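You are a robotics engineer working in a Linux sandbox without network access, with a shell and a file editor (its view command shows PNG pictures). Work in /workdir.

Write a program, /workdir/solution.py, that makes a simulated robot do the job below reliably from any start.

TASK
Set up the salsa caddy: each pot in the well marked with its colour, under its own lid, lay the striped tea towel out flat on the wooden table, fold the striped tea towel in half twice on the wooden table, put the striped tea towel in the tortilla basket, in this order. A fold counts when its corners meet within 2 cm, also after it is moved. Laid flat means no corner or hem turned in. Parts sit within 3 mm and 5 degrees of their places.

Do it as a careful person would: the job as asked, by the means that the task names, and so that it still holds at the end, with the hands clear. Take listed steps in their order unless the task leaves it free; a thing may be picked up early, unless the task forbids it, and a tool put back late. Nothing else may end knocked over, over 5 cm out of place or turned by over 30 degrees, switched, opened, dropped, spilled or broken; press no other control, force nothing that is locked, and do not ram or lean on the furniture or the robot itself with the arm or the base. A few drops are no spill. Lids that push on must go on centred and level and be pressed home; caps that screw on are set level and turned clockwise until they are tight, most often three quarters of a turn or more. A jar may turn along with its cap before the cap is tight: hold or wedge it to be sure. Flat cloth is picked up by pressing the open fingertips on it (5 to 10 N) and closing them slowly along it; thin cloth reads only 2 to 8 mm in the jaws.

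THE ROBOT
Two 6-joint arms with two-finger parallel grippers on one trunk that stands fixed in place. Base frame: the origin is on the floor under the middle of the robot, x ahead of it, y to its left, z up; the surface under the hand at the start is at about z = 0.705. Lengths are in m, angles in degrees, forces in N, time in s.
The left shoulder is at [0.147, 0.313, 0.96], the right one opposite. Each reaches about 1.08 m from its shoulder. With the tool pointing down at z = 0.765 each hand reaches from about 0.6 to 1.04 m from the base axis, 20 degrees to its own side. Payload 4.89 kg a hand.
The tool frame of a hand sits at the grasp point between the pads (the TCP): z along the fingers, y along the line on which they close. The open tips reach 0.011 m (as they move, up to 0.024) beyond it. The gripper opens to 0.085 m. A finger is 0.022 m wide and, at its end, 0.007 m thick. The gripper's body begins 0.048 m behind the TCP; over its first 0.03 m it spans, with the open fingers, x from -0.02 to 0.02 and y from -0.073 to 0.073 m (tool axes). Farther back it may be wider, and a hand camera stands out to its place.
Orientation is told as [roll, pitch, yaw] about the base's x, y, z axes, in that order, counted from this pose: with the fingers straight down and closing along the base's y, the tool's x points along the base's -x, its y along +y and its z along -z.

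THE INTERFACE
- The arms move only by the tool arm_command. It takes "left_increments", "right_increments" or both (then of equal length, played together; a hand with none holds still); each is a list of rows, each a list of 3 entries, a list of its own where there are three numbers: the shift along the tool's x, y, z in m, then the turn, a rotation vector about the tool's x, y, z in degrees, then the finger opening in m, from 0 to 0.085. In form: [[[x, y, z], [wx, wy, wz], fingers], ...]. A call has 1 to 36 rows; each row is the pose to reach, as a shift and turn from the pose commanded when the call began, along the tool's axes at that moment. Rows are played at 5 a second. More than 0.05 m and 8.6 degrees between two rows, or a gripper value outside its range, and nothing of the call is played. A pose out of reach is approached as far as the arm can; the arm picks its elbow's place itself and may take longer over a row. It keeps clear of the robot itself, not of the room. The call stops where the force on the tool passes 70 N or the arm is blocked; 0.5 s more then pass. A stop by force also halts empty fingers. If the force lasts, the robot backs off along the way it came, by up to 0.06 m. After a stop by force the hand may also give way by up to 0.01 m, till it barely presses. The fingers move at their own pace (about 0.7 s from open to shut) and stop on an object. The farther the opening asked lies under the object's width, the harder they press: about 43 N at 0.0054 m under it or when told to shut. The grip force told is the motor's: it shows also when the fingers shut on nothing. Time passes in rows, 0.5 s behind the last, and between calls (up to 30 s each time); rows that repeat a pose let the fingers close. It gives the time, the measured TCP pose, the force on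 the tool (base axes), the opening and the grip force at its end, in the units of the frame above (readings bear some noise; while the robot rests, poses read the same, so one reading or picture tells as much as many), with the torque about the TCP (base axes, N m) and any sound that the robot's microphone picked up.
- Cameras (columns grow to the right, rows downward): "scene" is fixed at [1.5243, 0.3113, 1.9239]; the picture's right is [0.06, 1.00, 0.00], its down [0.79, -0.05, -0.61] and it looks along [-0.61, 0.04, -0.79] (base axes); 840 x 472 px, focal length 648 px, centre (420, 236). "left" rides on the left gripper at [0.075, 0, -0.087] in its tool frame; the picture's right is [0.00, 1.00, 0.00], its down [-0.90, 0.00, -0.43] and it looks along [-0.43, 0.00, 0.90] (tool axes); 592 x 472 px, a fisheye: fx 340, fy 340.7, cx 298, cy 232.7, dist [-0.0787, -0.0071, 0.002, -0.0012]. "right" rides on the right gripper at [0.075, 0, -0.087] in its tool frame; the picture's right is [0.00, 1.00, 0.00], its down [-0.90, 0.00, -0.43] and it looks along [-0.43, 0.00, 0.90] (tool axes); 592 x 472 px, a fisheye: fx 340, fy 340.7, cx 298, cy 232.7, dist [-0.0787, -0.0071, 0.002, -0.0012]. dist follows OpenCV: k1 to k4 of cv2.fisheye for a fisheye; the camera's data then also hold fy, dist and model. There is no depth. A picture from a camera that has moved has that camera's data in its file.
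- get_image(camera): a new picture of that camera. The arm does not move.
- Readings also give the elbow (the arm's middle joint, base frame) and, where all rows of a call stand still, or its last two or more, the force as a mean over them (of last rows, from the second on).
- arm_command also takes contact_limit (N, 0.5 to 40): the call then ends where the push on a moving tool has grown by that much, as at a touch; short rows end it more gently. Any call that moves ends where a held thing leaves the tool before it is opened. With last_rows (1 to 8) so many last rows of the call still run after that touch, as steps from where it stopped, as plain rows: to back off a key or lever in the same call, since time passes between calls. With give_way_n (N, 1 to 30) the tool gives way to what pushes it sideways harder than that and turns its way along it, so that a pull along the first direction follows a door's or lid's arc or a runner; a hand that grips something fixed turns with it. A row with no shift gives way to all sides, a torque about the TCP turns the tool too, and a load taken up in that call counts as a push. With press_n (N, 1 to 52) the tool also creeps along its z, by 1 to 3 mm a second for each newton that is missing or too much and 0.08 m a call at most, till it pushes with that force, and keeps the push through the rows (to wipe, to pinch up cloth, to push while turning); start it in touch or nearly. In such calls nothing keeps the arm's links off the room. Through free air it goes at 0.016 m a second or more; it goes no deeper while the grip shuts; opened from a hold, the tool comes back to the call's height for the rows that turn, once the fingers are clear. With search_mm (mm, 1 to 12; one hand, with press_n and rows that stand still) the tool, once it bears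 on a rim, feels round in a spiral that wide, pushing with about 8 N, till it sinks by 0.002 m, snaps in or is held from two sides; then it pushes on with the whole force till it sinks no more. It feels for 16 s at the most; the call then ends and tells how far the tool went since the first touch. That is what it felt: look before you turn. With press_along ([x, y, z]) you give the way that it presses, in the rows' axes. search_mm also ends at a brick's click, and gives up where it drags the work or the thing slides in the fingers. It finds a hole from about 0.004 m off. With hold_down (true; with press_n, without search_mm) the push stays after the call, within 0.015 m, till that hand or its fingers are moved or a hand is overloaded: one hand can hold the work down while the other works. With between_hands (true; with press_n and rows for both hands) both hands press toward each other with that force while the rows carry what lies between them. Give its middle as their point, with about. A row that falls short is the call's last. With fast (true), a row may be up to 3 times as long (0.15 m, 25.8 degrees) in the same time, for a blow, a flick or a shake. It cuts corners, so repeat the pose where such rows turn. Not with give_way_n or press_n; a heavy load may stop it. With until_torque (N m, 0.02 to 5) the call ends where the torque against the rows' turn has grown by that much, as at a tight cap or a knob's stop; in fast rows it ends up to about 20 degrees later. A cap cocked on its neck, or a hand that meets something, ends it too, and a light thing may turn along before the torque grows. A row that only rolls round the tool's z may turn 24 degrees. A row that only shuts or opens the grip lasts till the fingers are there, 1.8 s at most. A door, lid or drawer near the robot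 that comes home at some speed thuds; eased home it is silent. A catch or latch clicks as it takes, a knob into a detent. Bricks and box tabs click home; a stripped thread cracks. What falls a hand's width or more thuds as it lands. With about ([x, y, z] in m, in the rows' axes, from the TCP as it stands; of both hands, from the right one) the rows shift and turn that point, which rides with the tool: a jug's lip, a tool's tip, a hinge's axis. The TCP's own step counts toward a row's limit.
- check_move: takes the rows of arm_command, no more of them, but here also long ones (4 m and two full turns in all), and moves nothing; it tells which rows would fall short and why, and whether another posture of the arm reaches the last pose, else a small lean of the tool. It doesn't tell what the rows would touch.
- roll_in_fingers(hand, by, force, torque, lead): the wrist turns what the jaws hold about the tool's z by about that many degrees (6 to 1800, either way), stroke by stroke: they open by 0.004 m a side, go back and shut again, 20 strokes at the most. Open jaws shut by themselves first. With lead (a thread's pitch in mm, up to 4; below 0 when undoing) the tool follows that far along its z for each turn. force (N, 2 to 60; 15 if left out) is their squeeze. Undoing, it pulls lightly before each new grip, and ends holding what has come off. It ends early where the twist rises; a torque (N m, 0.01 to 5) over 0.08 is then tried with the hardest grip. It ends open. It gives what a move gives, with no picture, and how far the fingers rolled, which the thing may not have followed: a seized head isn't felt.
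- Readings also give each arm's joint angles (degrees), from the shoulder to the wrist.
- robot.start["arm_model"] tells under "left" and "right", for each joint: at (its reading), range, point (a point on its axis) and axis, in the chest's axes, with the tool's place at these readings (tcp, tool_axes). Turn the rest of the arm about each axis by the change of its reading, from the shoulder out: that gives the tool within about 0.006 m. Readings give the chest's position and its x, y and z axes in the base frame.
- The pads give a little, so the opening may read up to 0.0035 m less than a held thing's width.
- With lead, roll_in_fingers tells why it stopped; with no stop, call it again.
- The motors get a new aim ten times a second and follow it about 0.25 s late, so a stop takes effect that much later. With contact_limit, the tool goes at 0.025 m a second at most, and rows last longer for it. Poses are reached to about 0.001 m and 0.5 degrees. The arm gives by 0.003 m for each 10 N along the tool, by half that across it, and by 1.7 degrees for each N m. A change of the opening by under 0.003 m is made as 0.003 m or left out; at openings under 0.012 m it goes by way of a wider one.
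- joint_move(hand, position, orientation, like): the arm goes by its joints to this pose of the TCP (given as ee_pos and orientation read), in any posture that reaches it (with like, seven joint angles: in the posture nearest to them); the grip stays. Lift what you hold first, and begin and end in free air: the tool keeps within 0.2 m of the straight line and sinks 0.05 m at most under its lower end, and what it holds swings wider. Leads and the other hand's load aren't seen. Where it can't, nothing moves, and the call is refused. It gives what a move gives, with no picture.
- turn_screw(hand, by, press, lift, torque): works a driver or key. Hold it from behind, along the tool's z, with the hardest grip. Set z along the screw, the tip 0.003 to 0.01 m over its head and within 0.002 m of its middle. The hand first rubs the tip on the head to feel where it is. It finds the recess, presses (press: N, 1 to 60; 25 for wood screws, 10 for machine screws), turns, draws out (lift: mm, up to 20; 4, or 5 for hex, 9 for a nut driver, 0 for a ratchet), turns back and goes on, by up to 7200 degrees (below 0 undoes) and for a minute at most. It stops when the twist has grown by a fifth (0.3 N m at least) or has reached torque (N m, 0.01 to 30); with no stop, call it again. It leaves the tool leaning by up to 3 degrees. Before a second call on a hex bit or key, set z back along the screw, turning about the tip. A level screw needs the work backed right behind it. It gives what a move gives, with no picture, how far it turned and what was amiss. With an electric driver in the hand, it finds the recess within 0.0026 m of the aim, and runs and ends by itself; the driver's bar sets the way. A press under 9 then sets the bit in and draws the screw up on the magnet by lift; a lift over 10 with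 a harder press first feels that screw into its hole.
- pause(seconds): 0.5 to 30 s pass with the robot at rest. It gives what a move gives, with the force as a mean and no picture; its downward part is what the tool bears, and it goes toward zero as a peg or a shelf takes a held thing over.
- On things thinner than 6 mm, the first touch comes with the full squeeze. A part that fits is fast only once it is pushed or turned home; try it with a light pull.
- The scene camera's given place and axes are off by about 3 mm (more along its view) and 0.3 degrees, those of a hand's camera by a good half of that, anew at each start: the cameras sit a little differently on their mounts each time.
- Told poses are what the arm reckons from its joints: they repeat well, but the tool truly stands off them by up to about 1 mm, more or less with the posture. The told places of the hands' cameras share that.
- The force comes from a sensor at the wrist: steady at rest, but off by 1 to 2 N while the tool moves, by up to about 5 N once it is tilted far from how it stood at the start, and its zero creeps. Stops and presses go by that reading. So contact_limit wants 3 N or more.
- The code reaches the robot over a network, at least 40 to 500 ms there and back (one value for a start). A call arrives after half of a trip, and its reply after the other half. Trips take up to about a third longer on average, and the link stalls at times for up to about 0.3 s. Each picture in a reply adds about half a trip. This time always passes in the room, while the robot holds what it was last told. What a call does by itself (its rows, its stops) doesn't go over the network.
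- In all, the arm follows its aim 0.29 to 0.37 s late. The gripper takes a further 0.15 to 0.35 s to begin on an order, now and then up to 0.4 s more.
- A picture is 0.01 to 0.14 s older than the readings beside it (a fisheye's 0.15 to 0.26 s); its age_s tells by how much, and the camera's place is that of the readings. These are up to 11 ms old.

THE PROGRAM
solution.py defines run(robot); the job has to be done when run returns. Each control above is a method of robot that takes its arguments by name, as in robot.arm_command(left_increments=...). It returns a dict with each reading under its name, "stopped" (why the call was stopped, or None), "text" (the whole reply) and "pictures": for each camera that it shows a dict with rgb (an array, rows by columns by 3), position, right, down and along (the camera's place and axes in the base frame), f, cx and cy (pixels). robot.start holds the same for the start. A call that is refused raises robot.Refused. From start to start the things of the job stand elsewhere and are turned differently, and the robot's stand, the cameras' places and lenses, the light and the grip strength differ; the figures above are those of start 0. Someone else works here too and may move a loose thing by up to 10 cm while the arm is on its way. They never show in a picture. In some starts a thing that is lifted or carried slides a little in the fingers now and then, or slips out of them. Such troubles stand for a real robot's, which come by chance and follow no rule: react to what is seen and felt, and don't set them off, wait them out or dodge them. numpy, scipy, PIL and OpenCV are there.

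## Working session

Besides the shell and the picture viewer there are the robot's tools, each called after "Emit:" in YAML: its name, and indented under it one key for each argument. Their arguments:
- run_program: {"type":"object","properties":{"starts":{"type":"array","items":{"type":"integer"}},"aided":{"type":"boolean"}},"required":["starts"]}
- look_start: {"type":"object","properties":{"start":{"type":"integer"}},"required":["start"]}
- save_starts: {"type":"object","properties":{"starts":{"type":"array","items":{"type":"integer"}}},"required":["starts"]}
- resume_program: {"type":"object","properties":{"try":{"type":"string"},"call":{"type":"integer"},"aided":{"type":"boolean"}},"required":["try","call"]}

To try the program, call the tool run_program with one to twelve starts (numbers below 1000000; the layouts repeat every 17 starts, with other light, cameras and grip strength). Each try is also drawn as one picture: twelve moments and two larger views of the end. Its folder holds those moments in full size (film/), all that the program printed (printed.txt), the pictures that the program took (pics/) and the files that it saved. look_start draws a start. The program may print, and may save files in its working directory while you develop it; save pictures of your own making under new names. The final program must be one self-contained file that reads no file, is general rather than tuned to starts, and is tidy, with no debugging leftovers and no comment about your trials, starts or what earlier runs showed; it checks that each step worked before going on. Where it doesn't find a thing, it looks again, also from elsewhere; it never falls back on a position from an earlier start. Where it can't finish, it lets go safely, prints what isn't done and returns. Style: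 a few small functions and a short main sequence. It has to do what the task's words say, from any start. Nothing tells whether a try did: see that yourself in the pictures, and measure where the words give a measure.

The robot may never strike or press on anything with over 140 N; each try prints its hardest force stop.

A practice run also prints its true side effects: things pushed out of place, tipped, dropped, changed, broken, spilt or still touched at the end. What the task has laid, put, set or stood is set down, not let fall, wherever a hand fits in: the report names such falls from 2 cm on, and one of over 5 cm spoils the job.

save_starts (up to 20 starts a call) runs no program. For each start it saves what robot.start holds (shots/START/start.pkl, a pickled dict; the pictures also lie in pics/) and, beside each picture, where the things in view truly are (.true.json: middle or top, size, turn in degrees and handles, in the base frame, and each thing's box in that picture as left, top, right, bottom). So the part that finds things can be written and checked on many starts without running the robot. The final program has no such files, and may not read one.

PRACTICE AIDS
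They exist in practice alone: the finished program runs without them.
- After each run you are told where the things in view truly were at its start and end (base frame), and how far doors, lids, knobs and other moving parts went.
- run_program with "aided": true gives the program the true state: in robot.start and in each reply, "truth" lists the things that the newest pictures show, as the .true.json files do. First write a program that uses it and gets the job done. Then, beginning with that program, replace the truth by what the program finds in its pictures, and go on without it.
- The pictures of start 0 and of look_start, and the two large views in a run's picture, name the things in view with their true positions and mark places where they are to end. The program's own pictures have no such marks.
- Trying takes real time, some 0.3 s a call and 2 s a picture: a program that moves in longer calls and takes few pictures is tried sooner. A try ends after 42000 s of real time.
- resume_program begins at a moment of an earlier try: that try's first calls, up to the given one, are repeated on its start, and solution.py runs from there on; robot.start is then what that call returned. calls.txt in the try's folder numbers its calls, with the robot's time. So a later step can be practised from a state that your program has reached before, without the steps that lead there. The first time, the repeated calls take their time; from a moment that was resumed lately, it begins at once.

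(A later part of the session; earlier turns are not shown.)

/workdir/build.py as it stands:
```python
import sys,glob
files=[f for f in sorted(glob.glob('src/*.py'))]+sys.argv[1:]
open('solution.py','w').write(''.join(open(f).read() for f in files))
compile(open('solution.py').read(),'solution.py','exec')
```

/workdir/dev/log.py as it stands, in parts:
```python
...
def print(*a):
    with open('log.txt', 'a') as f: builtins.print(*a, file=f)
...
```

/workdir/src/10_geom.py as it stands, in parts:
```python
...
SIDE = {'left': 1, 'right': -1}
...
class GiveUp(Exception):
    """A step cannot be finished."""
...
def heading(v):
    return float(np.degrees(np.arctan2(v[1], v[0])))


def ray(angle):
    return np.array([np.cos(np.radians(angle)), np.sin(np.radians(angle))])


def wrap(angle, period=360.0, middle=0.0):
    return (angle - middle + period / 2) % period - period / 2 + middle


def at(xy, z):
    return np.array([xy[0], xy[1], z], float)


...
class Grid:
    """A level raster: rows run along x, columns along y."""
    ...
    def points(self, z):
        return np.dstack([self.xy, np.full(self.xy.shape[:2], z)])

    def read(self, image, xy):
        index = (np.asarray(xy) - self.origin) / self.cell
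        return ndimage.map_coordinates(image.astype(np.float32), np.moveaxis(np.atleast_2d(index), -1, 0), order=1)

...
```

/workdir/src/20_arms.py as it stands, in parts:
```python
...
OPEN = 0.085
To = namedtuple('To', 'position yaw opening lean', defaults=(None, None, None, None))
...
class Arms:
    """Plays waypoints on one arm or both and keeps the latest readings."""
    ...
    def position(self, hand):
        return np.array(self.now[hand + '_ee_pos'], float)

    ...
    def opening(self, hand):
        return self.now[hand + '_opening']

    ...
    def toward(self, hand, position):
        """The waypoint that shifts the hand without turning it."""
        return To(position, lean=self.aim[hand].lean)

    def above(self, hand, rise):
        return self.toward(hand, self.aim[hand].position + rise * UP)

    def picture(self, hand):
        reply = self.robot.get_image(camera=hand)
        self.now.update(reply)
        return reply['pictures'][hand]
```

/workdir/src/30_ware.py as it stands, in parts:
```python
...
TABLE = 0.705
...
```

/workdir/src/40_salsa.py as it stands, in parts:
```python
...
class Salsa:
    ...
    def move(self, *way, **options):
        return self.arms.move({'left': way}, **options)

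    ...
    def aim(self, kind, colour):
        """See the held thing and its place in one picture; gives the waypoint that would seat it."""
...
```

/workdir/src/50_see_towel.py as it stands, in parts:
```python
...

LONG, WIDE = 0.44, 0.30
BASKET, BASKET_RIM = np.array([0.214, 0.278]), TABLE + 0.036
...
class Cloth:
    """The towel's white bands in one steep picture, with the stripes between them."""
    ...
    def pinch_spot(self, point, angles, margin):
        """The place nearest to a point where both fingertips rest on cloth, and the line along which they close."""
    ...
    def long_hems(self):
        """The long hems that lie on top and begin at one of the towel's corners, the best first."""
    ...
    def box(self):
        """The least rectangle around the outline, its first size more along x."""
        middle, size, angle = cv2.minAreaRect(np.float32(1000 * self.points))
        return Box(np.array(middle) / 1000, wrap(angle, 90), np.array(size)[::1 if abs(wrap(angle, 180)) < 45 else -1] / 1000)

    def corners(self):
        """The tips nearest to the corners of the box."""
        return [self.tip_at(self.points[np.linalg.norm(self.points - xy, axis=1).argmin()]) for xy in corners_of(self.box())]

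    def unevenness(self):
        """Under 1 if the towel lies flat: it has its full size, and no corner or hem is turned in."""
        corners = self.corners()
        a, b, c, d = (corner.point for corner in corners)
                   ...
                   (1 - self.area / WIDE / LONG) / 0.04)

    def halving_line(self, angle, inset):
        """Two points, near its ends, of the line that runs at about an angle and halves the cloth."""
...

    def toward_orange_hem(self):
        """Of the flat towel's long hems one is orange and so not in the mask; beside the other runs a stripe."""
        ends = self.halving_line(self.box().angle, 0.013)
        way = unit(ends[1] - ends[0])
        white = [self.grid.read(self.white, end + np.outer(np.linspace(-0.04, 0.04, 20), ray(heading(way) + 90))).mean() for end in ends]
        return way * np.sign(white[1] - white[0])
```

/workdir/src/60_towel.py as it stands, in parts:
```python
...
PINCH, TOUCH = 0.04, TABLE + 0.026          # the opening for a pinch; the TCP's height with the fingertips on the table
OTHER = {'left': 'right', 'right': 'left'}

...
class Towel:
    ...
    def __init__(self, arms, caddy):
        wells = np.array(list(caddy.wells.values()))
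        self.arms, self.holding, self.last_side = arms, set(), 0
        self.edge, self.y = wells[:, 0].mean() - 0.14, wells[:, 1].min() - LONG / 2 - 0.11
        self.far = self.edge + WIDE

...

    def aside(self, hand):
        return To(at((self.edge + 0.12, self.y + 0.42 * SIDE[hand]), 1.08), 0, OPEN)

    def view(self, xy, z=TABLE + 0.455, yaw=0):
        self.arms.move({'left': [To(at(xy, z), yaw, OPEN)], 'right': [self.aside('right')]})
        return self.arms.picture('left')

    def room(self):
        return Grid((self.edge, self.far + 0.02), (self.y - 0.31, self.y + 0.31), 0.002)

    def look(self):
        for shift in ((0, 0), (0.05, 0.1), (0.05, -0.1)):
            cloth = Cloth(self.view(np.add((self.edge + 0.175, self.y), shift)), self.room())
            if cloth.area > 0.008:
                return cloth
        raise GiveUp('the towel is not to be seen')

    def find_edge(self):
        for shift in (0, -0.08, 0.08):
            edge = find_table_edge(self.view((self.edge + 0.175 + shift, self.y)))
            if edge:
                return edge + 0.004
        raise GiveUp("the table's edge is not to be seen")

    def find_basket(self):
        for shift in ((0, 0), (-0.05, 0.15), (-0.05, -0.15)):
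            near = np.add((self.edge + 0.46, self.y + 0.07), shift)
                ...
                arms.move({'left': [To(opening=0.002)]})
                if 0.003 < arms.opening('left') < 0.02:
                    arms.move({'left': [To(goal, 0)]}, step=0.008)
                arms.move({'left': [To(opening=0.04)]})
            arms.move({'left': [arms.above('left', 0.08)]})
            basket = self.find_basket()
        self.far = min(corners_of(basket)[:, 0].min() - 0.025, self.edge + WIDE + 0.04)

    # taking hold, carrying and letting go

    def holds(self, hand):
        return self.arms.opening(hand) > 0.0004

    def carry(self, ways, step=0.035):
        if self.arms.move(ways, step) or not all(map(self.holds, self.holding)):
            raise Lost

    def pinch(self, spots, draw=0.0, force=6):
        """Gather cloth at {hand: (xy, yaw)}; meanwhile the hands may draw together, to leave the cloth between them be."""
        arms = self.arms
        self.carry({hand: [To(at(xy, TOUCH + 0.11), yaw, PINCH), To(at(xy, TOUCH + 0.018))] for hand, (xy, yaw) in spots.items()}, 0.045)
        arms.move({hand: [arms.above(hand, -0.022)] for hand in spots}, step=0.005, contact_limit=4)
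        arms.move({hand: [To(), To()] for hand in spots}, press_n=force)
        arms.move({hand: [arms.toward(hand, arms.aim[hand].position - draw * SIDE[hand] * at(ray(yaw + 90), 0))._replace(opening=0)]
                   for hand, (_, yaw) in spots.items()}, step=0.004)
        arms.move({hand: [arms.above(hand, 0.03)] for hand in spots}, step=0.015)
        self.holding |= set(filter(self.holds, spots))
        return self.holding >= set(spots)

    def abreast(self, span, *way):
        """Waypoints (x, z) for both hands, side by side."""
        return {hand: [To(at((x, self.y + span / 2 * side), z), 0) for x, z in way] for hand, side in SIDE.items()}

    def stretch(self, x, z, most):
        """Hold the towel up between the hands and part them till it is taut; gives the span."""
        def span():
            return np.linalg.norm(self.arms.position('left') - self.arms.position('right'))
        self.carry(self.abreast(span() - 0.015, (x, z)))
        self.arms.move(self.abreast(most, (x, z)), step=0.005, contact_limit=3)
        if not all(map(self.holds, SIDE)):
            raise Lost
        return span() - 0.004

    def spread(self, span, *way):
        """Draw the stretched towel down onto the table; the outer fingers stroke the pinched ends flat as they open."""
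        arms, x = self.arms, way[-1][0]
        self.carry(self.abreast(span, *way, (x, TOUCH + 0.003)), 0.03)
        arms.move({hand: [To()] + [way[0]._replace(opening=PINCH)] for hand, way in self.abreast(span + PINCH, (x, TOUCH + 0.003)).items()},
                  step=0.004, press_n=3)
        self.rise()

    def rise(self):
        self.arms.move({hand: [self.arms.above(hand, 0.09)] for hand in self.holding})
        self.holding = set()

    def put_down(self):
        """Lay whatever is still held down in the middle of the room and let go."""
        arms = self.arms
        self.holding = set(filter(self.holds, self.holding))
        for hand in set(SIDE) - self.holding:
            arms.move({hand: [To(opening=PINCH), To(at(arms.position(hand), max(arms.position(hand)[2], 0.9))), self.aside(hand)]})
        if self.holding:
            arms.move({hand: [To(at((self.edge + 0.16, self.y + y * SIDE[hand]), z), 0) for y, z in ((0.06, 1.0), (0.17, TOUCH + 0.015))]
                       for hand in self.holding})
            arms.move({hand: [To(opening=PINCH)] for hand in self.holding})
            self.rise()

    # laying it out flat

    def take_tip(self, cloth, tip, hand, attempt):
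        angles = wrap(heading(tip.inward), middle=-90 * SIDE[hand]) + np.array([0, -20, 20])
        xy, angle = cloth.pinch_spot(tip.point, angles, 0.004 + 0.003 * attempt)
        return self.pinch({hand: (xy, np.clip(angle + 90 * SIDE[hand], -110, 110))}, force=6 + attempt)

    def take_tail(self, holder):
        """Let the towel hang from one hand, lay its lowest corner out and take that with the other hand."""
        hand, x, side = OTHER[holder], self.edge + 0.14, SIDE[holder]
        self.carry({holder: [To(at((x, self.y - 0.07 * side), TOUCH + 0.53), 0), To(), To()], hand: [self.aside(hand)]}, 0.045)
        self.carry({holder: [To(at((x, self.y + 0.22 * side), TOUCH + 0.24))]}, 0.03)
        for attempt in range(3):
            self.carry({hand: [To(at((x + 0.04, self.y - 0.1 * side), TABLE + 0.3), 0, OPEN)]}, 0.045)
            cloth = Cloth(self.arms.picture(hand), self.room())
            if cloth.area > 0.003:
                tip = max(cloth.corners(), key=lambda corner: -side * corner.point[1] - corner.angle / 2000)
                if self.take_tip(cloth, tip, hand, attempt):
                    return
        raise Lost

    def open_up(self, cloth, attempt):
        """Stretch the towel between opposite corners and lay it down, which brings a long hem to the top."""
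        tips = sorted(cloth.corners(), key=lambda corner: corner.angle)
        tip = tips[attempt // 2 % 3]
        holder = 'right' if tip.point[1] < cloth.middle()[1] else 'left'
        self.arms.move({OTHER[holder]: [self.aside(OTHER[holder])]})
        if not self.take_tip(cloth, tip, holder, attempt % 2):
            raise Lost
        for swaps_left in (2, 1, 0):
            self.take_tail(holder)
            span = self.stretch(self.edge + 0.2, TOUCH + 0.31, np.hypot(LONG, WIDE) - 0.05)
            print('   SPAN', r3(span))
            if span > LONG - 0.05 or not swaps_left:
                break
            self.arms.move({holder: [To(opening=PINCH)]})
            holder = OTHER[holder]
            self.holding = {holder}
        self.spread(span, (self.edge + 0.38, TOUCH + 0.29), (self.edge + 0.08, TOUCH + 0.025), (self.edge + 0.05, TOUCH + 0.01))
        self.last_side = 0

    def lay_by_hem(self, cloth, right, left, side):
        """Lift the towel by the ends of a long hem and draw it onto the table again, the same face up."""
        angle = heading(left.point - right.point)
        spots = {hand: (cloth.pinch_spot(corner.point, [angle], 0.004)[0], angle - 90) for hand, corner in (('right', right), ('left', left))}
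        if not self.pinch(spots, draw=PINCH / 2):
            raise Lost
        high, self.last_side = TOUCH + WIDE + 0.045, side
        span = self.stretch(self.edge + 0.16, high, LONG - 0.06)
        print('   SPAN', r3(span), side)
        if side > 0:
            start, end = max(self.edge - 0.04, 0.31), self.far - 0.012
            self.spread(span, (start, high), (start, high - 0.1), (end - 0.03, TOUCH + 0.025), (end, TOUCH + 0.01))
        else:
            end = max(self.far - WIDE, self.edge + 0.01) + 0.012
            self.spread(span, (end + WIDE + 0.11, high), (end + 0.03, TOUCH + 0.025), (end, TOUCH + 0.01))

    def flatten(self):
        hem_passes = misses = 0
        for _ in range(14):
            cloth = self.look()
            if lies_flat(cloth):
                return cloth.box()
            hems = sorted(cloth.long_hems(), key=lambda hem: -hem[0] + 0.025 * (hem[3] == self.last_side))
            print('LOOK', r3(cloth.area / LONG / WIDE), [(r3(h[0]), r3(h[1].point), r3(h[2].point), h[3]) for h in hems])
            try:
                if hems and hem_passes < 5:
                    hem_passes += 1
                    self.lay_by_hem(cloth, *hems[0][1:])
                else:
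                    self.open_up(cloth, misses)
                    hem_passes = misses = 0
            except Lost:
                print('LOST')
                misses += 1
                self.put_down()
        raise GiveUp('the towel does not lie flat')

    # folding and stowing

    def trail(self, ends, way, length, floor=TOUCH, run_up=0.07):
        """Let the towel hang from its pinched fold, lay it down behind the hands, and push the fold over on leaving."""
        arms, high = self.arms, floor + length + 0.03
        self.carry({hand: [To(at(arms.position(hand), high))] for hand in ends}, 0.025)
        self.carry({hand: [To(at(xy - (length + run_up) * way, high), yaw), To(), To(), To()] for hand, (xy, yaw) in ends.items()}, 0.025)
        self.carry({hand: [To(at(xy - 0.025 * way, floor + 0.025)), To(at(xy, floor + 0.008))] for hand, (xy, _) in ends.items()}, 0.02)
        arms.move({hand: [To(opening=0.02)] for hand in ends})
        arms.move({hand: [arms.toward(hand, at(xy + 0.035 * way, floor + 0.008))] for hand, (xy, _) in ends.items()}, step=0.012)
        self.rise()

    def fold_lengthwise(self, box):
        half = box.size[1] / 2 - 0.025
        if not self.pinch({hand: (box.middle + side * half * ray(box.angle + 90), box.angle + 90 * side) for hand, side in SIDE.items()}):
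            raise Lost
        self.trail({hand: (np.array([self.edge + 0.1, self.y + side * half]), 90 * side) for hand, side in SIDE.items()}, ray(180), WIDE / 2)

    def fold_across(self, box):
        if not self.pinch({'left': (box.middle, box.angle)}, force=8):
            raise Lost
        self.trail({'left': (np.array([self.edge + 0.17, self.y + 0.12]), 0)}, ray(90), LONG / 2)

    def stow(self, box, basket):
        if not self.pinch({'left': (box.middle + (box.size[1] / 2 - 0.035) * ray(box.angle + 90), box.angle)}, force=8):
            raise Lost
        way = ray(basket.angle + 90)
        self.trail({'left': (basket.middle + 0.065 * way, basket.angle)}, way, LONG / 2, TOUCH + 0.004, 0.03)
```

```bash
cd /workdir && python3 - <<'E'
s=open('src/50_see_towel.py').read()
s=s[:s.index('    def toward_orange_hem')]+'''    def toward_orange_hem(self):
        """Of the flat towel's long hems one is orange and so not in the mask; the white bands lie more to that side."""
        way = ray(self.box().angle)
        return way * np.sign(way @ (self.grid.xy[self.mask & self.white].mean(0) - self.points.mean(0)))
'''
s=s.replace("LONG, WIDE = 0.44, 0.30","LONG, WIDE = 0.434, 0.303")
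open('src/50_see_towel.py','w').write(s)

s=open('src/60_towel.py').read()
head=s[:s.index('    def aside')]
room=s[s.index('    def find_edge'):s.index('    # taking hold')]
head=head.replace("self.arms, self.holding, self.last_side = arms, set(), 0","self.arms, self.holding = arms, set()").replace("wells[:, 1].min() - LONG / 2 - 0.11","wells[:, 1].min() - 0.33")
s=head+'''    def aside(self, hand):
        return To(at((self.edge + 0.12, self.y + 0.42 * SIDE[hand]), 1.08), 0, OPEN)

    def view(self, xy, z=TABLE + 0.455, yaw=0):
        self.arms.move({'left': [To(at(xy, z), yaw, OPEN)], 'right': [self.aside('right')]})
        return self.arms.picture('left')

    def room(self):
        return Grid((self.edge, self.far + 0.02), (self.y - 0.275, self.y + 0.275), 0.002)

    def look(self):
        for shift in ((0, 0), (0.05, 0.1), (0.05, -0.1)):
            cloth = Cloth(self.view(np.add((self.edge + 0.175, self.y), shift)), self.room())
            if cloth.area > 0.008:
                return cloth
        raise GiveUp('the towel is not to be seen')

    def fold_line(self, cloth, angle, inset):
        """Look again with the camera turned round, which cancels its errors; gives both ends of the halving line."""
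        again = Cloth(self.view(cloth.box().middle, yaw=180), self.room())
        if abs(again.area - cloth.area) > 0.1 * cloth.area:
            raise Lost
        lines = [view.halving_line(view.box().angle + angle, inset) for view in (cloth, again)]
        return np.mean(lines, 0) if np.abs(lines[0] - lines[1]).max() < 0.015 else lines[1]

'''+room+'''    # taking hold, carrying and letting go

    def holds(self, hand):
        return self.arms.opening(hand) > 0.0004

    def carry(self, ways, step=0.035):
        if self.arms.move(ways, step) or not all(map(self.holds, self.holding)):
            raise Lost

    def pinch(self, spots, draw=0.0, force=6):
        """Gather cloth at {hand: waypoint}; meanwhile the hands may draw together, to leave the cloth between them be."""
        arms = self.arms
        self.carry({hand: [spot._replace(position=at(spot.position, TOUCH + rise), opening=PINCH) for rise in (0.11, 0.02)]
                    for hand, spot in spots.items()}, 0.045)
        arms.move({hand: [arms.above(hand, -0.025)] for hand in spots}, step=0.005, contact_limit=4)
        arms.move({hand: [To(), To()] for hand in spots}, press_n=force)
        arms.move({hand: [arms.toward(hand, arms.aim[hand].position - draw * SIDE[hand] * at(ray(spot.yaw + 90), 0))._replace(opening=0.012)]
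                   for hand, spot in spots.items()}, step=0.004, press_n=force)
        arms.move({hand: [arms.above(hand, 0.003)._replace(opening=0)] for hand in spots})
        arms.move({hand: [arms.above(hand, 0.03)] for hand in spots}, step=0.015)
        self.holding |= set(filter(self.holds, spots))
        return self.holding >= set(spots)

    def abreast(self, span, *way, opening=None):
        """Waypoints (x, z) for both hands, side by side."""
        return {hand: [To(at((x, self.y + span / 2 * side), z), 0, opening) for x, z in way] for hand, side in SIDE.items()}

    def stretch(self, x, z, most):
        """Hold the towel up between the hands and part them till it is taut; gives the span."""
        def span():
            return np.linalg.norm(self.arms.position('left') - self.arms.position('right'))
        self.carry(self.abreast(min(span() - 0.015, most), (x, z)))
        self.arms.move(self.abreast(most, (x, z)), step=0.005, contact_limit=3)
        if not all(map(self.holds, SIDE)):
            raise Lost
        return span() - 0.004

    def spread(self, span, way, x, forward):
        """Draw the stretched towel down onto the table. The pinched ends land moving inward, so that no tip
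        gets under them, and the opening fingers stroke them out again."""
        self.carry(self.abreast(span, *way, (x, TOUCH + 0.025)), 0.03)
        self.carry(self.abreast(span - 2 * WIGGLE, (x - WIGGLE * forward, TOUCH + 0.002)), 0.008)
        self.arms.move({hand: [To()] + way for hand, way in self.abreast(span + PINCH + 0.012, (x, TOUCH + 0.002), opening=PINCH).items()},
                       step=0.006, press_n=3)
        self.rise()

    def rise(self):
        self.arms.move({hand: [self.arms.above(hand, 0.09)] for hand in self.holding})
        self.holding = set()

    def put_down(self):
        """Lay whatever is still held down in the middle of the room and let go."""
        arms = self.arms
        self.holding = set(filter(self.holds, self.holding))
        for hand in set(SIDE) - self.holding:
            arms.move({hand: [To(opening=PINCH), arms.above(hand, max(0.9 - arms.position(hand)[2], 0)), self.aside(hand)]})
        if self.holding:
            way = ((0.1, 1.0), (0.17, TOUCH + 0.015)) if len(self.holding) == 2 else ((-0.08, 1.1), (0.17, TOUCH + 0.015))
            arms.move({hand: [To(at((self.edge + 0.16, self.y + y * SIDE[hand]), z), 0) for y, z in way] for hand in self.holding})
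            arms.move({hand: [To(opening=PINCH)] for hand in self.holding})
            self.rise()

    # laying it out flat

    def take_tip(self, cloth, tip, hand, attempt):
        angles = wrap(heading(tip.inward), middle=-90 * SIDE[hand]) + np.array([0, -20, 20])
        xy, angle = cloth.pinch_spot(tip.point, angles, 0.004 + 0.003 * attempt)
        return self.pinch({hand: To(xy, np.clip(angle + 90 * SIDE[hand], -110, 110))}, force=6 + attempt)

    def take_tail(self, holder):
        """Let the towel hang from one hand, lay its lowest corner out and take that with the other hand."""
        hand, x, side = OTHER[holder], self.edge + 0.17, SIDE[holder]
        self.carry({holder: [To(at((x, self.y - 0.05 * side), TOUCH + 0.53), 0), To(), To()], hand: [self.aside(hand)]}, 0.045)
        self.carry({holder: [To(at((x, self.y + 0.22 * side), TOUCH + 0.24))]}, 0.03)
        for attempt in range(3):
            self.carry({hand: [To(at((x + 0.02, self.y - 0.1 * side), TABLE + 0.3), 0, OPEN)]}, 0.045)
            cloth = Cloth(self.arms.picture(hand), self.room())
            if cloth.area > 0.003:
                tip = min(cloth.tips(), key=lambda tip: side * tip.point[1] + 0.015 * np.clip(tip.flaw, 1, 3))
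                if side * (self.y - tip.point[1]) > -0.1 and self.take_tip(cloth, tip, hand, attempt):
                    return
        raise Lost

    def open_up(self, cloth, attempt):
        """Stretch the towel between opposite corners and lay it down, which brings a long hem to the top."""
        tips = sorted(cloth.tips(), key=lambda tip: np.clip(tip.flaw, 1, 2) + 3 * tip.bulk)
        tip = tips[attempt // 2 % len(tips)]
        holder = 'right' if tip.point[1] < cloth.points[:, 1].mean() else 'left'
        self.arms.move({OTHER[holder]: [self.aside(OTHER[holder])]})
        if not self.take_tip(cloth, tip, holder, attempt % 2):
            raise Lost
        self.take_tail(holder)
        span = self.stretch(self.edge + 0.2, TOUCH + 0.31, 0.45)
        print('   SPAN', r3(span), 'first tip', r3([tip.flaw, tip.bulk], 2))
        self.spread(span, [(self.edge + 0.38, TOUCH + 0.29)], self.edge + 0.055, -1)

    def lay_by_hem(self, cloth, hem):
        """Lift the towel by the ends of a long hem and draw it onto the table again, the same face up."""
        angle = heading(hem.left - hem.right)
        spots = {hand: To(cloth.pinch_spot(getattr(hem, hand), [angle], 0.004)[0], angle - 90) for hand in SIDE}
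        if not self.pinch(spots, draw=0.017):
            raise Lost
        high = TOUCH + WIDE + 0.045
        span = self.stretch(self.edge + 0.16, high, LONG - 0.06)
        print('   SPAN', r3(span), hem.side)
        if hem.side > 0:
            start = max(self.edge - 0.04, 0.31)
            self.spread(span, [(start, high), (start, high - 0.1)], self.far - 0.02, 1)
        else:
            self.spread(span, [(self.far + 0.11, high)], self.edge + 0.025, -1)

    def flatten(self):
        passes = attempts = 0
        for turn_number in range(24):
            cloth = self.look()
            print('LOOK', r3([cloth.area / LONG / WIDE, cloth.unevenness()], 2), r3([c.flaw for c in cloth.corners()], 1))
            if self.lies_flat(cloth, turn_number):
                return cloth
            hems, passes = cloth.long_hems(), passes * (cloth.area < 0.85 * LONG * WIDE)
            try:
                if hems and passes < 3:
                    passes += 1
                    self.lay_by_hem(cloth, hems[0])
                else:
                    passes, attempts = 0, attempts + 1
                    self.open_up(cloth, attempts - 1)
                    attempts -= 1
            except Lost:
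                print('LOST')
                self.put_down()
        raise GiveUp('the towel does not lie flat')

    def lies_flat(self, cloth, turn_number):
        return cloth.unevenness() < 1.15

    # folding and stowing

    def trail(self, ends, way, length, floor=TOUCH, run_up=0.07, push=0.035):
        """Let the towel hang from its pinched fold, lay it down behind the hands, and push the fold over on leaving."""
        def ways(*steps):
            return {hand: [end._replace(position=at(end.position + ahead * way, floor + rise)) for ahead, rise in steps]
                    for hand, end in ends.items()}
        arms, high = self.arms, length + 0.03
        self.carry({hand: [arms.above(hand, floor + high - arms.position(hand)[2])] for hand in ends}, 0.025)
        self.carry(ways(*4 * [(-length - run_up, high)]), 0.025)
        self.carry(ways((-0.025, 0.025), (0, 0.008)), 0.02)
        arms.move({hand: [To(opening=0.02)] for hand in ends})
        arms.move(ways((push, 0.008)), step=0.012)
        self.rise()

    def fold_lengthwise(self, cloth):
        """Lift the towel by both ends of its long middle line, so that the halves hang together."""
        right, left = self.fold_line(cloth, 90, 0.022) + 0.003 * cloth.toward_orange_hem()
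        angle, half = heading(left - right), np.linalg.norm(left - right) / 2
        if not self.pinch({'left': To(left, angle), 'right': To(right, angle - 180)}):
            raise Lost
        self.trail({hand: To(np.array([self.edge + 0.07, self.y + side * half]), 90 * side) for hand, side in SIDE.items()}, ray(180), WIDE / 2)

    def fold_across(self, cloth):
        """The same by the short middle line, with the hands one behind the other and leaning apart."""
        near, far = self.fold_line(cloth, 0, 0.015)
        angle, half = heading(far - near), np.linalg.norm(far - near) / 2

        def hands(middle, angle):
            return {hand: To(middle + side * half * ray(angle), angle + 90 + 90 * side, None, side * 20 * at(ray(angle + 90), 0))
                    for hand, side in SIDE.items()}
        if not self.pinch(hands((near + far) / 2, angle), force=8):
            raise Lost
        self.trail(hands(np.array([self.edge + 0.125, self.y + 0.1]), 0), ray(90), LONG / 2)

    def stow(self, cloth, basket):
        """Take the folded towel by its fold, with one finger on the table beside it, and lay it into the basket."""
        angle = cloth.box().angle
        spot = cloth.halving_line(angle + 90, 0.009)[1]
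        if not self.pinch({'left': To(spot, angle, None, -8 * at(ray(angle), 0))}, force=8):
            raise Lost
        way = ray(basket.angle + 90)
        self.trail({'left': To(basket.middle + 0.095 * way, basket.angle)}, way, LONG / 2, TOUCH + 0.005, 0.03, 0.015)
'''
s=s.replace("OTHER = {","WIGGLE = 0.02\nOTHER = {")
open('src/60_towel.py','w').write(s)
E
cat > dev/e11.py <<'E'

def run(robot):
    arms = Arms(robot)
    for ex, yc in ((.336, .12), (.336, .27), (.486, .12), (.486, .27)):
        def hands(x, y, z, half=.052):
            return {hand: [To(at((x + side * half, y), z), 90 + 90 * side, .04, side * 20 * np.array([0, 1., 0]))] for hand, side in SIDE.items()}
        arms.move({'left': [To(at((ex + .15, yc), 1.16), 180)], 'right': [To(at((ex + .12, yc - .42), 1.08), 0)]})
        for x, y, z in ((ex + .14, yc, .92), (ex + .14, yc, 1.0), (ex + .125, yc - .19, .98), (ex + .125, yc + .135, .9)):
            w = hands(x, y, z); s = arms.move(w)
            print(ex, yc, r3([x, y, z]), [r3(1000 * (arms.position(h) - w[h][0].position), 0) for h in SIDE], s, arms.now['text'][:200] if 'short' in arms.now['text'] else '')
def r3(v, n=3): return np.round(np.asarray(v, float), n).tolist()
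E
python3 build.py dev/e11.py && python3 mock.py 8 | grep -v "0.0, 0.0, 0.0\], \[" | head
```

```text
UNREACHABLE left [0.486 0.12  1.16 ] 0.104 [ 10.  -2.  89.  86.  82. 175.]
UNREACHABLE left [0.528 0.12  0.92 ] 0.091 [ 11.  22.  95.  95.  81. 175.]
UNREACHABLE left [0.528 0.12  1.   ] 0.091 [ 11.  18.  88.  84.  81. 175.]
UNREACHABLE left [ 0.513 -0.07   0.98 ] 0.16 [ 24.  34.  69.  77.  72. 175.]
UNREACHABLE left [0.513 0.255 0.9  ] 0.035 [  1.  15. 107. 102.  87. 175.]
UNREACHABLE left [0.486 0.27  1.16 ] 0.028 [ -1.  -9.  96.  87.  88. 175.]
UNREACHABLE left [0.528 0.27  0.92 ] 0.029 [ -0.  15. 103.  99.  88. 175.]
UNREACHABLE left [0.528 0.27  1.   ] 0.029 [ -0.  11.  96.  87.  88. 175.]
UNREACHABLE left [0.513 0.08  0.98 ] 0.107 [ 14.  20.  88.  86.  79. 175.]
0.336 0.27 [0.461, 0.08, 0.98] [[0.0, -0.0, 0.0], [-0.0, -0.0, 0.0]] None 
```

Emit:
run_program:
  starts: [8]
  aided: true

```text
start 8: the program ran to its end; ended at 31 s after 20 calls; force stops 0; side effects: none; picture: runs/011_start8/film.png
truly, at the start (base frame, m): salsa pot middle [0.685, 0.623, 0.738], turned 18.0 degrees; salsa lid middle [0.602, 0.464, 0.728], turned 112.0 degrees; salsa pot middle [0.713, 0.458, 0.738], turned -118.0 degrees; salsa lid middle [0.589, 0.666, 0.728], turned -90.0 degrees; salsa pot middle [0.696, 0.7, 0.738], turned 4.0 degrees; salsa lid middle [0.589, 0.58, 0.728], turned -90.0 degrees; striped tea towel middle [0.604, 0.187, 0.729], its own corners [[0.586, 0.158, 0.706], [0.581, 0.313, 0.706], [0.641, 0.274, 0.706], [0.611, 0.032, 0.706]], 20% lying open; wooden table top [0.686, -0.087, 0.705], turned 0.0 degrees; tortilla basket top [0.802, 0.242, 0.709], turned -81.0 degrees; salsa caddy middle [0.467, 0.57, 0.717], turned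 -90.0 degrees; coffee mill crank middle [0.69, -0.287, 0.903], turned to 0.0 degrees (shut 0.0, open 360.0); salsa pot board middle [0.637, 0.58, 0.709], turned -90.0 degrees; coffee mill middle [0.69, -0.22, 0.788], turned -90.0 degrees; teal gym shorts middle [0.47, -0.233, 0.74], its own corners (two of the hem, then the upper outer ends) [[0.519, -0.244, 0.706], [0.514, -0.127, 0.706], [0.403, -0.114, 0.71], [0.38, -0.262, 0.707]], the middle of its top edge [0.449, -0.156, 0.706], 18% lying open; coffee mill drawer middle [0.668, -0.22, 0.737], slid to 0.0 (shut 0.0, open 0.075); coffee pad middle [0.8, -0.125, 0.723], turned 0.0 degrees
truly, at the end (base frame, m): salsa pot middle [0.685, 0.623, 0.738], turned 18.0 degrees; salsa lid middle [0.602, 0.464, 0.728], turned 112.0 degrees; salsa pot middle [0.713, 0.458, 0.738], turned -118.0 degrees; salsa lid middle [0.589, 0.666, 0.728], turned -90.0 degrees; salsa pot middle [0.696, 0.7, 0.738], turned 4.0 degrees; salsa lid middle [0.589, 0.58, 0.728], turned -90.0 degrees; striped tea towel middle [0.604, 0.187, 0.729], its own corners [[0.586, 0.158, 0.706], [0.581, 0.313, 0.706], [0.641, 0.274, 0.706], [0.611, 0.032, 0.706]], 20% lying open; wooden table top [0.686, -0.087, 0.705], turned 0.0 degrees; tortilla basket top [0.802, 0.242, 0.709], turned -81.0 degrees; salsa pot board middle [0.637, 0.58, 0.709], turned -90.0 degrees; salsa caddy middle [0.467, 0.57, 0.717], turned -90.0 degrees; tortilla basket middle [0.802, 0.242, 0.725], turned -81.0 degrees
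truly, parts that move: coffee mill crank turns from 0 (shut) to 360 (open) degrees: 0 at the start, 0 to 0 on the way, 0 at the end; coffee mill drawer slides from 0 (shut) to 75 (open) mm: 0 at the start, 0 to 0 on the way, 0 at the end
, 0.2205, 1.0422]
left_orientation: [3.4, -10.1, 168.8]
left_ft_force: [0.9, -0.7, -0.3]
left_moment: [0.08, 0.17, -0.01]
left_opening: 0.0405
left_grasp_force: 0.1
left_jo
0.336 0.27 [0.461, 0.405, 0.9] [[0.0, -0.0, -0.0], [-1.0, 1.0, -0.0]] None 
0.486 0.12 [0.626, 0.12, 0.92] [[-123.0, 196.0, 54.0], [-80.0, 31.0, 36.0]] None t: 20.5
left_ee_pos: [0.5546, 0.3157, 0.9739]
left_orientation: [1.0, -14.7, 178.5]
left_ft_force: [0.7, -1.0, -0.4]
left_moment: [0.14, 0.13, -0.01]
left_opening: 0.0405
left_grasp_force: 0.1
left_jo
0.486 0.12 [0.626, 0.12, 1.0] [[-119.0, 189.0, -25.0], [-66.0, 25.0, -36.0]] None t: 21.5
left_ee_pos: [0.5595, 0.3091, 0.975]
left_orientation: [1.0, -14.8, 178.0]
left_ft_force: [1.2, -0.5, -0.6]
left_moment: [0.04, 0.21, -0.01]
left_opening: 0.0405
left_grasp_force: 0.0
left_joi
0.486 0.12 [0.611, -0.07, 0.98] [[-101.0, 371.0, -5.0], [-46.0, 191.0, -15.0]] None t: 22.5
left_ee_pos: [0.5624, 0.3009, 0.9753]
left_orientation: [1.7, -14.9, 177.2]
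left_ft_force: [0.1, -0.5, -0.6]
left_moment: [0.04, 0.06, 0.0]
left_opening: 0.0405
left_grasp_force: 0.1
left_join
0.486 0.12 [0.611, 0.255, 0.9] [[-84.0, 41.0, 62.0], [-34.0, -100.0, 49.0]] None t: 23.5
left_ee_pos: [0.5788, 0.2962, 0.9623]
left_orientation: [2.0, -15.6, 176.6]
left_ft_force: [1.1, -0.6, -0.6]
left_moment: [0.07, 0.19, -0.03]
left_opening: 0.0405
left_grasp_force: 0.0
left_jo
0.486 0.27 [0.626, 0.27, 0.92] [[-70.0, 20.0, 67.0], [-17.0, -114.0, 37.0]] None t: 25.8
left_ee_pos: [0.608, 0.2904, 0.9871]
left_orientation: [2.6, -13.9, 176.4]
left_ft_force: [0.7, 0.1, -0.2]
left_moment: [-0.01, 0.14, 0.03]
left_opening: 0.0405
left_grasp_force: 0.0
left_join
0.486 0.27 [0.626, 0.27, 1.0] [[-58.0, 18.0, -11.0], [-12.0, -76.0, -28.0]] None t: 26.8
left_ee_pos: [0.6201, 0.2879, 0.9889]
left_orientation: [2.3, -14.9, 176.0]
left_ft_force: [0.7, -0.7, -0.4]
left_moment: [0.07, 0.1, 0.0]
left_opening: 0.0405
left_grasp_force: 0.0
left_joint
0.486 0.27 [0.611, 0.08, 0.98] [[-41.0, 200.0, 9.0], [3.0, 91.0, -7.0]] None t: 27.9
left_ee_pos: [0.6222, 0.2801, 0.989]
left_orientation: [2.8, -15.0, 175.4]
left_ft_force: [0.8, -0.3, -0.3]
left_moment: [0.01, 0.13, -0.01]
left_opening: 0.0405
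left_grasp_force: 0.2
left_joi
0.486 0.27 [0.611, 0.405, 0.9] [[0.0, -0.0, -0.0], [-0.0, -15.0, 4.0]] None t: 30.8
left_ee_pos: [0.6631, 0.4049, 0.8997]
left_orientation: [0.1, -20.1, -180.0]
left_ft_force: [1.1, -0.8, -0.8]
left_moment: [0.1, 0.2, -0.02]
left_opening: 0.0405
left_grasp_force: 0.0
left_joi
```

```bash
cd /workdir && grep "^0\.[34]" runs/011_start8/printed.txt | cut -c1-100; cat dev/kin.py | head -40; python3 - <<'E'
s=open('/workdir/dev/e11.py').read()
s=s.replace("90 + 90 * side, .04","0, .04").replace("1.16), 180)","1.16), 0)").replace("arms.now['text'][:200] if 'short' in arms.now['text'] else ''","[l[:150] for l in arms.now['text'].split('\\n') if 'short' in l]")
open('/workdir/dev/e11.py','w').write(s)
E
python3 build.py dev/e11.py && python3 mock.py 8 | grep UNRE | head
```

```text
0.336 0.12 [0.476, 0.12, 0.92] [[-33.0, 45.0, 214.0], [37.0, -357.0, 142.0]] None t: 6.5
0.336 0.12 [0.476, 0.12, 1.0] [[-31.0, 45.0, 126.0], [33.0, -317.0, 55.0]] None t: 8.1
0.336 0.12 [0.461, -0.07, 0.98] [[-16.0, 233.0, 144.0], [40.0, -109.0, 63.0]] None t: 9.1
0.336 0.12 [0.461, 0.255, 0.9] [[-12.0, -73.0, 183.0], [29.0, -315.0, 104.0]] None t: 10.5
0.336 0.27 [0.476, 0.27, 0.92] [[-21.0, -59.0, 133.0], [13.0, -240.0, 73.0]] None t: 12.9
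0.336 0.27 [0.476, 0.27, 1.0] [[-18.0, -47.0, 44.0], [9.0, -160.0, -5.0]] None t: 14.2
0.336 0.27 [0.461, 0.08, 0.98] [[-3.0, 140.0, 62.0], [19.0, 22.0, 12.0]] None t: 15.2
0.336 0.27 [0.461, 0.405, 0.9] [[0.0, -0.0, -0.0], [-1.0, 1.0, -0.0]] None 
0.486 0.12 [0.626, 0.12, 0.92] [[-123.0, 196.0, 54.0], [-80.0, 31.0, 36.0]] None t: 20.5
0.486 0.12 [0.626, 0.12, 1.0] [[-119.0, 189.0, -25.0], [-66.0, 25.0, -36.0]] None t: 21.5
0.486 0.12 [0.611, -0.07, 0.98] [[-101.0, 371.0, -5.0], [-46.0, 191.0, -15.0]] None t: 22.5
0.486 0.12 [0.611, 0.255, 0.9] [[-84.0, 41.0, 62.0], [-34.0, -100.0, 49.0]] None t: 23.5
0.486 0.27 [0.626, 0.27, 0.92] [[-70.0, 20.0, 67.0], [-17.0, -114.0, 37.0]] None t: 25.8
0.486 0.27 [0.626, 0.27, 1.0] [[-58.0, 18.0, -11.0], [-12.0, -76.0, -28.0]] None t: 26.8
0.486 0.27 [0.611, 0.08, 0.98] [[-41.0, 200.0, 9.0], [3.0, 91.0, -7.0]] None t: 27.9
0.486 0.27 [0.611, 0.405, 0.9] [[0.0, -0.0, -0.0], [-0.0, -15.0, 4.0]] None t: 30.8
import numpy as np, pickle
from scipy.spatial.transform import Rotation as Rot
from scipy.optimize import least_squares
DOWN = np.diag([-1.0, 1.0, -1.0])
def ori(roll=0, pitch=0, yaw=0):
    return Rot.from_euler('xyz', [roll, pitch, yaw], degrees=True).as_matrix() @ DOWN
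S = pickle.load(open('/workdir/shots/0/start.pkl', 'rb'))
M = S['arm_model']; CH = np.array(S['chest position'])
IDX = [0, 1, 3, 4, 5, 6]
def fk(h, q):
    m = M[h]; R = np.eye(3); t = np.zeros(3); pts = []
    for i, a in zip(IDX, q):
        p = np.array(m['point'][i]); ax = np.array(m['axis'][i])
        pts.append(R @ p + t + CH)
        r = Rot.from_rotvec(ax * np.radians(a - m['at'][i])).as_matrix()
        t = t + R @ (p - r @ p); R = R @ r
    return R @ np.array(m['tcp']) + t + CH, R @ np.array(m['tool_axes']).T, np.array(pts)
def ik(h, p, R, q0=None):
    m = M[h]; q0 = np.array([m['at'][i] for i in IDX]) if q0 is None else q0
    lo = np.array([m['range'][i][0] for i in IDX]); hi = np.array([m['range'][i][1] for i in IDX])
    def f(q):
        a, A, _ = fk(h, q)
        return np.r_[a - p, .3 * Rot.from_matrix(A.T @ R).as_rotvec()]
    r = least_squares(f, np.clip(q0, lo + .01, hi - .01), bounds=(lo, hi))
    return r.x, np.linalg.norm(r.fun)
if __name__ == '__main__':
    np.set_printoptions(precision=3, suppress=True)
    print(fk('right', [37.4, 59.7, 61.2, 120.9, 89.7, 37.3]))
    for h, p, o in [('right', [.567, .221, 1.132], (0, 0, 0)), ('right', [.55, .1, 1.25], (45, 0, 0)), ('right', [.55, .1, 1.25], (0, 0, 0)),('right', [.55, .1, 1.25], (60, 0, 0)),
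                    ('left', [.55, .3, 1.25], (0, 0, 0)), ('left', [.96, .19, .74], (0, 0, 0)), ('left', [.96, .19, .74], (0, -20, 0)), ('left', [.25, .4, .8], (0, 0, 0)),('left', [.3, .35, 1.0], (0, 0, 0)), ('right', [.25, -.05, .8], (0, 0, 0)), ('left', [.467, .45, .76], (0, 0, 0))]:
        q, e = ik(h, np.array(p), ori(*o)); print(h, p, o, q, round(e, 4))
UNREACHABLE right [0.559 0.405 0.9  ] 0.01 [ 55.  79.   2.  94. 106.  53.]
```

Emit:
run_program:
  starts: [8]
  aided: true

```text
start 8: the program ran to its end; ended at 58 s after 20 calls; force stops 0; side effects: none; picture: runs/012_start8/film.png
truly, at the start (base frame, m): salsa pot middle [0.685, 0.623, 0.738], turned 18.0 degrees; salsa lid middle [0.602, 0.464, 0.728], turned 112.0 degrees; salsa pot middle [0.713, 0.458, 0.738], turned -118.0 degrees; salsa lid middle [0.589, 0.666, 0.728], turned -90.0 degrees; salsa pot middle [0.696, 0.7, 0.738], turned 4.0 degrees; salsa lid middle [0.589, 0.58, 0.728], turned -90.0 degrees; striped tea towel middle [0.604, 0.187, 0.729], its own corners [[0.586, 0.158, 0.706], [0.581, 0.313, 0.706], [0.641, 0.274, 0.706], [0.611, 0.032, 0.706]], 20% lying open; wooden table top [0.686, -0.087, 0.705], turned 0.0 degrees; tortilla basket top [0.802, 0.242, 0.709], turned -81.0 degrees; salsa caddy middle [0.467, 0.57, 0.717], turned -90.0 degrees; coffee mill crank middle [0.69, -0.287, 0.903], turned to 0.0 degrees (shut 0.0, open 360.0); salsa pot board middle [0.637, 0.58, 0.709], turned -90.0 degrees; coffee mill middle [0.69, -0.22, 0.788], turned -90.0 degrees; teal gym shorts middle [0.47, -0.233, 0.74], its own corners (two of the hem, then the upper outer ends) [[0.519, -0.244, 0.706], [0.514, -0.127, 0.706], [0.403, -0.114, 0.71],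 [0.38, -0.262, 0.707]], the middle of its top edge [0.449, -0.156, 0.706], 18% lying open; coffee mill drawer middle [0.668, -0.22, 0.737], slid to 0.0 (shut 0.0, open 0.075); coffee pad middle [0.8, -0.125, 0.723], turned 0.0 degrees
truly, at the end (base frame, m): salsa pot middle [0.685, 0.623, 0.738], turned 18.0 degrees; salsa lid middle [0.602, 0.464, 0.728], turned 112.0 degrees; salsa pot middle [0.713, 0.458, 0.738], turned -118.0 degrees; salsa lid middle [0.589, 0.666, 0.728], turned -90.0 degrees; salsa pot middle [0.696, 0.7, 0.738], turned 4.0 degrees; salsa lid middle [0.589, 0.58, 0.728], turned -90.0 degrees; striped tea towel middle [0.604, 0.187, 0.729], its own corners [[0.586, 0.158, 0.706], [0.581, 0.313, 0.706], [0.641, 0.274, 0.706], [0.611, 0.032, 0.706]], 20% lying open; wooden table top [0.686, -0.087, 0.705], turned 0.0 degrees; tortilla basket top [0.802, 0.242, 0.709], turned -81.0 degrees; salsa pot board middle [0.637, 0.58, 0.709], turned -90.0 degrees; salsa caddy middle [0.467, 0.57, 0.717], turned -90.0 degrees; tortilla basket middle [0.802, 0.242, 0.725], turned -81.0 degrees
truly, parts that move: coffee mill crank turns from 0 (shut) to 360 (open) degrees: 0 at the start, 0 to 0 on the way, 0 at the end; coffee mill drawer slides from 0 (shut) to 75 (open) mm: 0 at the start, 0 to 0 on the way, 0 at the end
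0.336 0.12 [0.476, 0.12, 0.92] [[-0.0, -0.0, -0.0], [-0.0, -0.0, 0.0]] None []
0.336 0.12 [0.476, 0.12, 1.0] [[-0.0, -0.0, 0.0], [-0.0, -1.0, 0.0]] None []
0.336 0.12 [0.461, -0.07, 0.98] [[0.0, 1.0, 0.0], [0.0, 1.0, 0.0]] None []
0.336 0.12 [0.461, 0.255, 0.9] [[0.0, -1.0, -0.0], [1.0, -1.0, 1.0]] None []
0.336 0.27 [0.476, 0.27, 0.92] [[0.0, 0.0, 0.0], [-0.0, 0.0, -0.0]] None []
0.336 0.27 [0.476, 0.27, 1.0] [[-0.0, 0.0, -0.0], [1.0, -0.0, 0.0]] None []
0.336 0.27 [0.461, 0.08, 0.98] [[-0.0, -0.0, 0.0], [0.0, -0.0, -0.0]] None []
0.336 0.27 [0.461, 0.405, 0.9] [[-0.0, -1.0, -0.0], [0.0, -1.0, 0.0]] None []
0.486 0.12 [0.626, 0.12, 0.92] [[0.0, -1.0, 0.0], [-0.0, -1.0, 1.0]] None []
0.486 0.12 [0.626, 0.12, 1.0] [[0.0, 0.0, -0.0], [0.0, -1.0, -0.0]] None []
0.486 0.12 [0.611, -0.07, 0.98] [[0.0, -1.0, -0.0], [-0.0, -0.0, -1.0]] None []
0.486 0.12 [0.611, 0.255, 0.9] [[-1.0, -1.0, 1.0], [1.0, -2.0, 0.0]] None []
0.486 0.27 [0.626, 0.27, 0.92] [[0.0, -1.0, 0.0], [1.0, -1.0, -0.0]] None []
0.486 0.27 [0.626, 0.27, 1.0] [[0.0, 0.0, -1.0], [1.0, 0.0, -1.0]] None []
0.486 0.27 [0.611, 0.08, 0.98] [[-1.0, -1.0, -1.0], [0.0, -0.0, 0.0]] None []
0.486 0.27 [0.611, 0.405, 0.9] [[0.0, 1.0, -0.0], [0.0, -14.0, 3.0]] None ['right hand out of reach, approached as far as the arm can: row 8 (row 8: joint 3 at its end (1 is at the shoulder); short by 0.014 m and 0.0 degrees)']
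```

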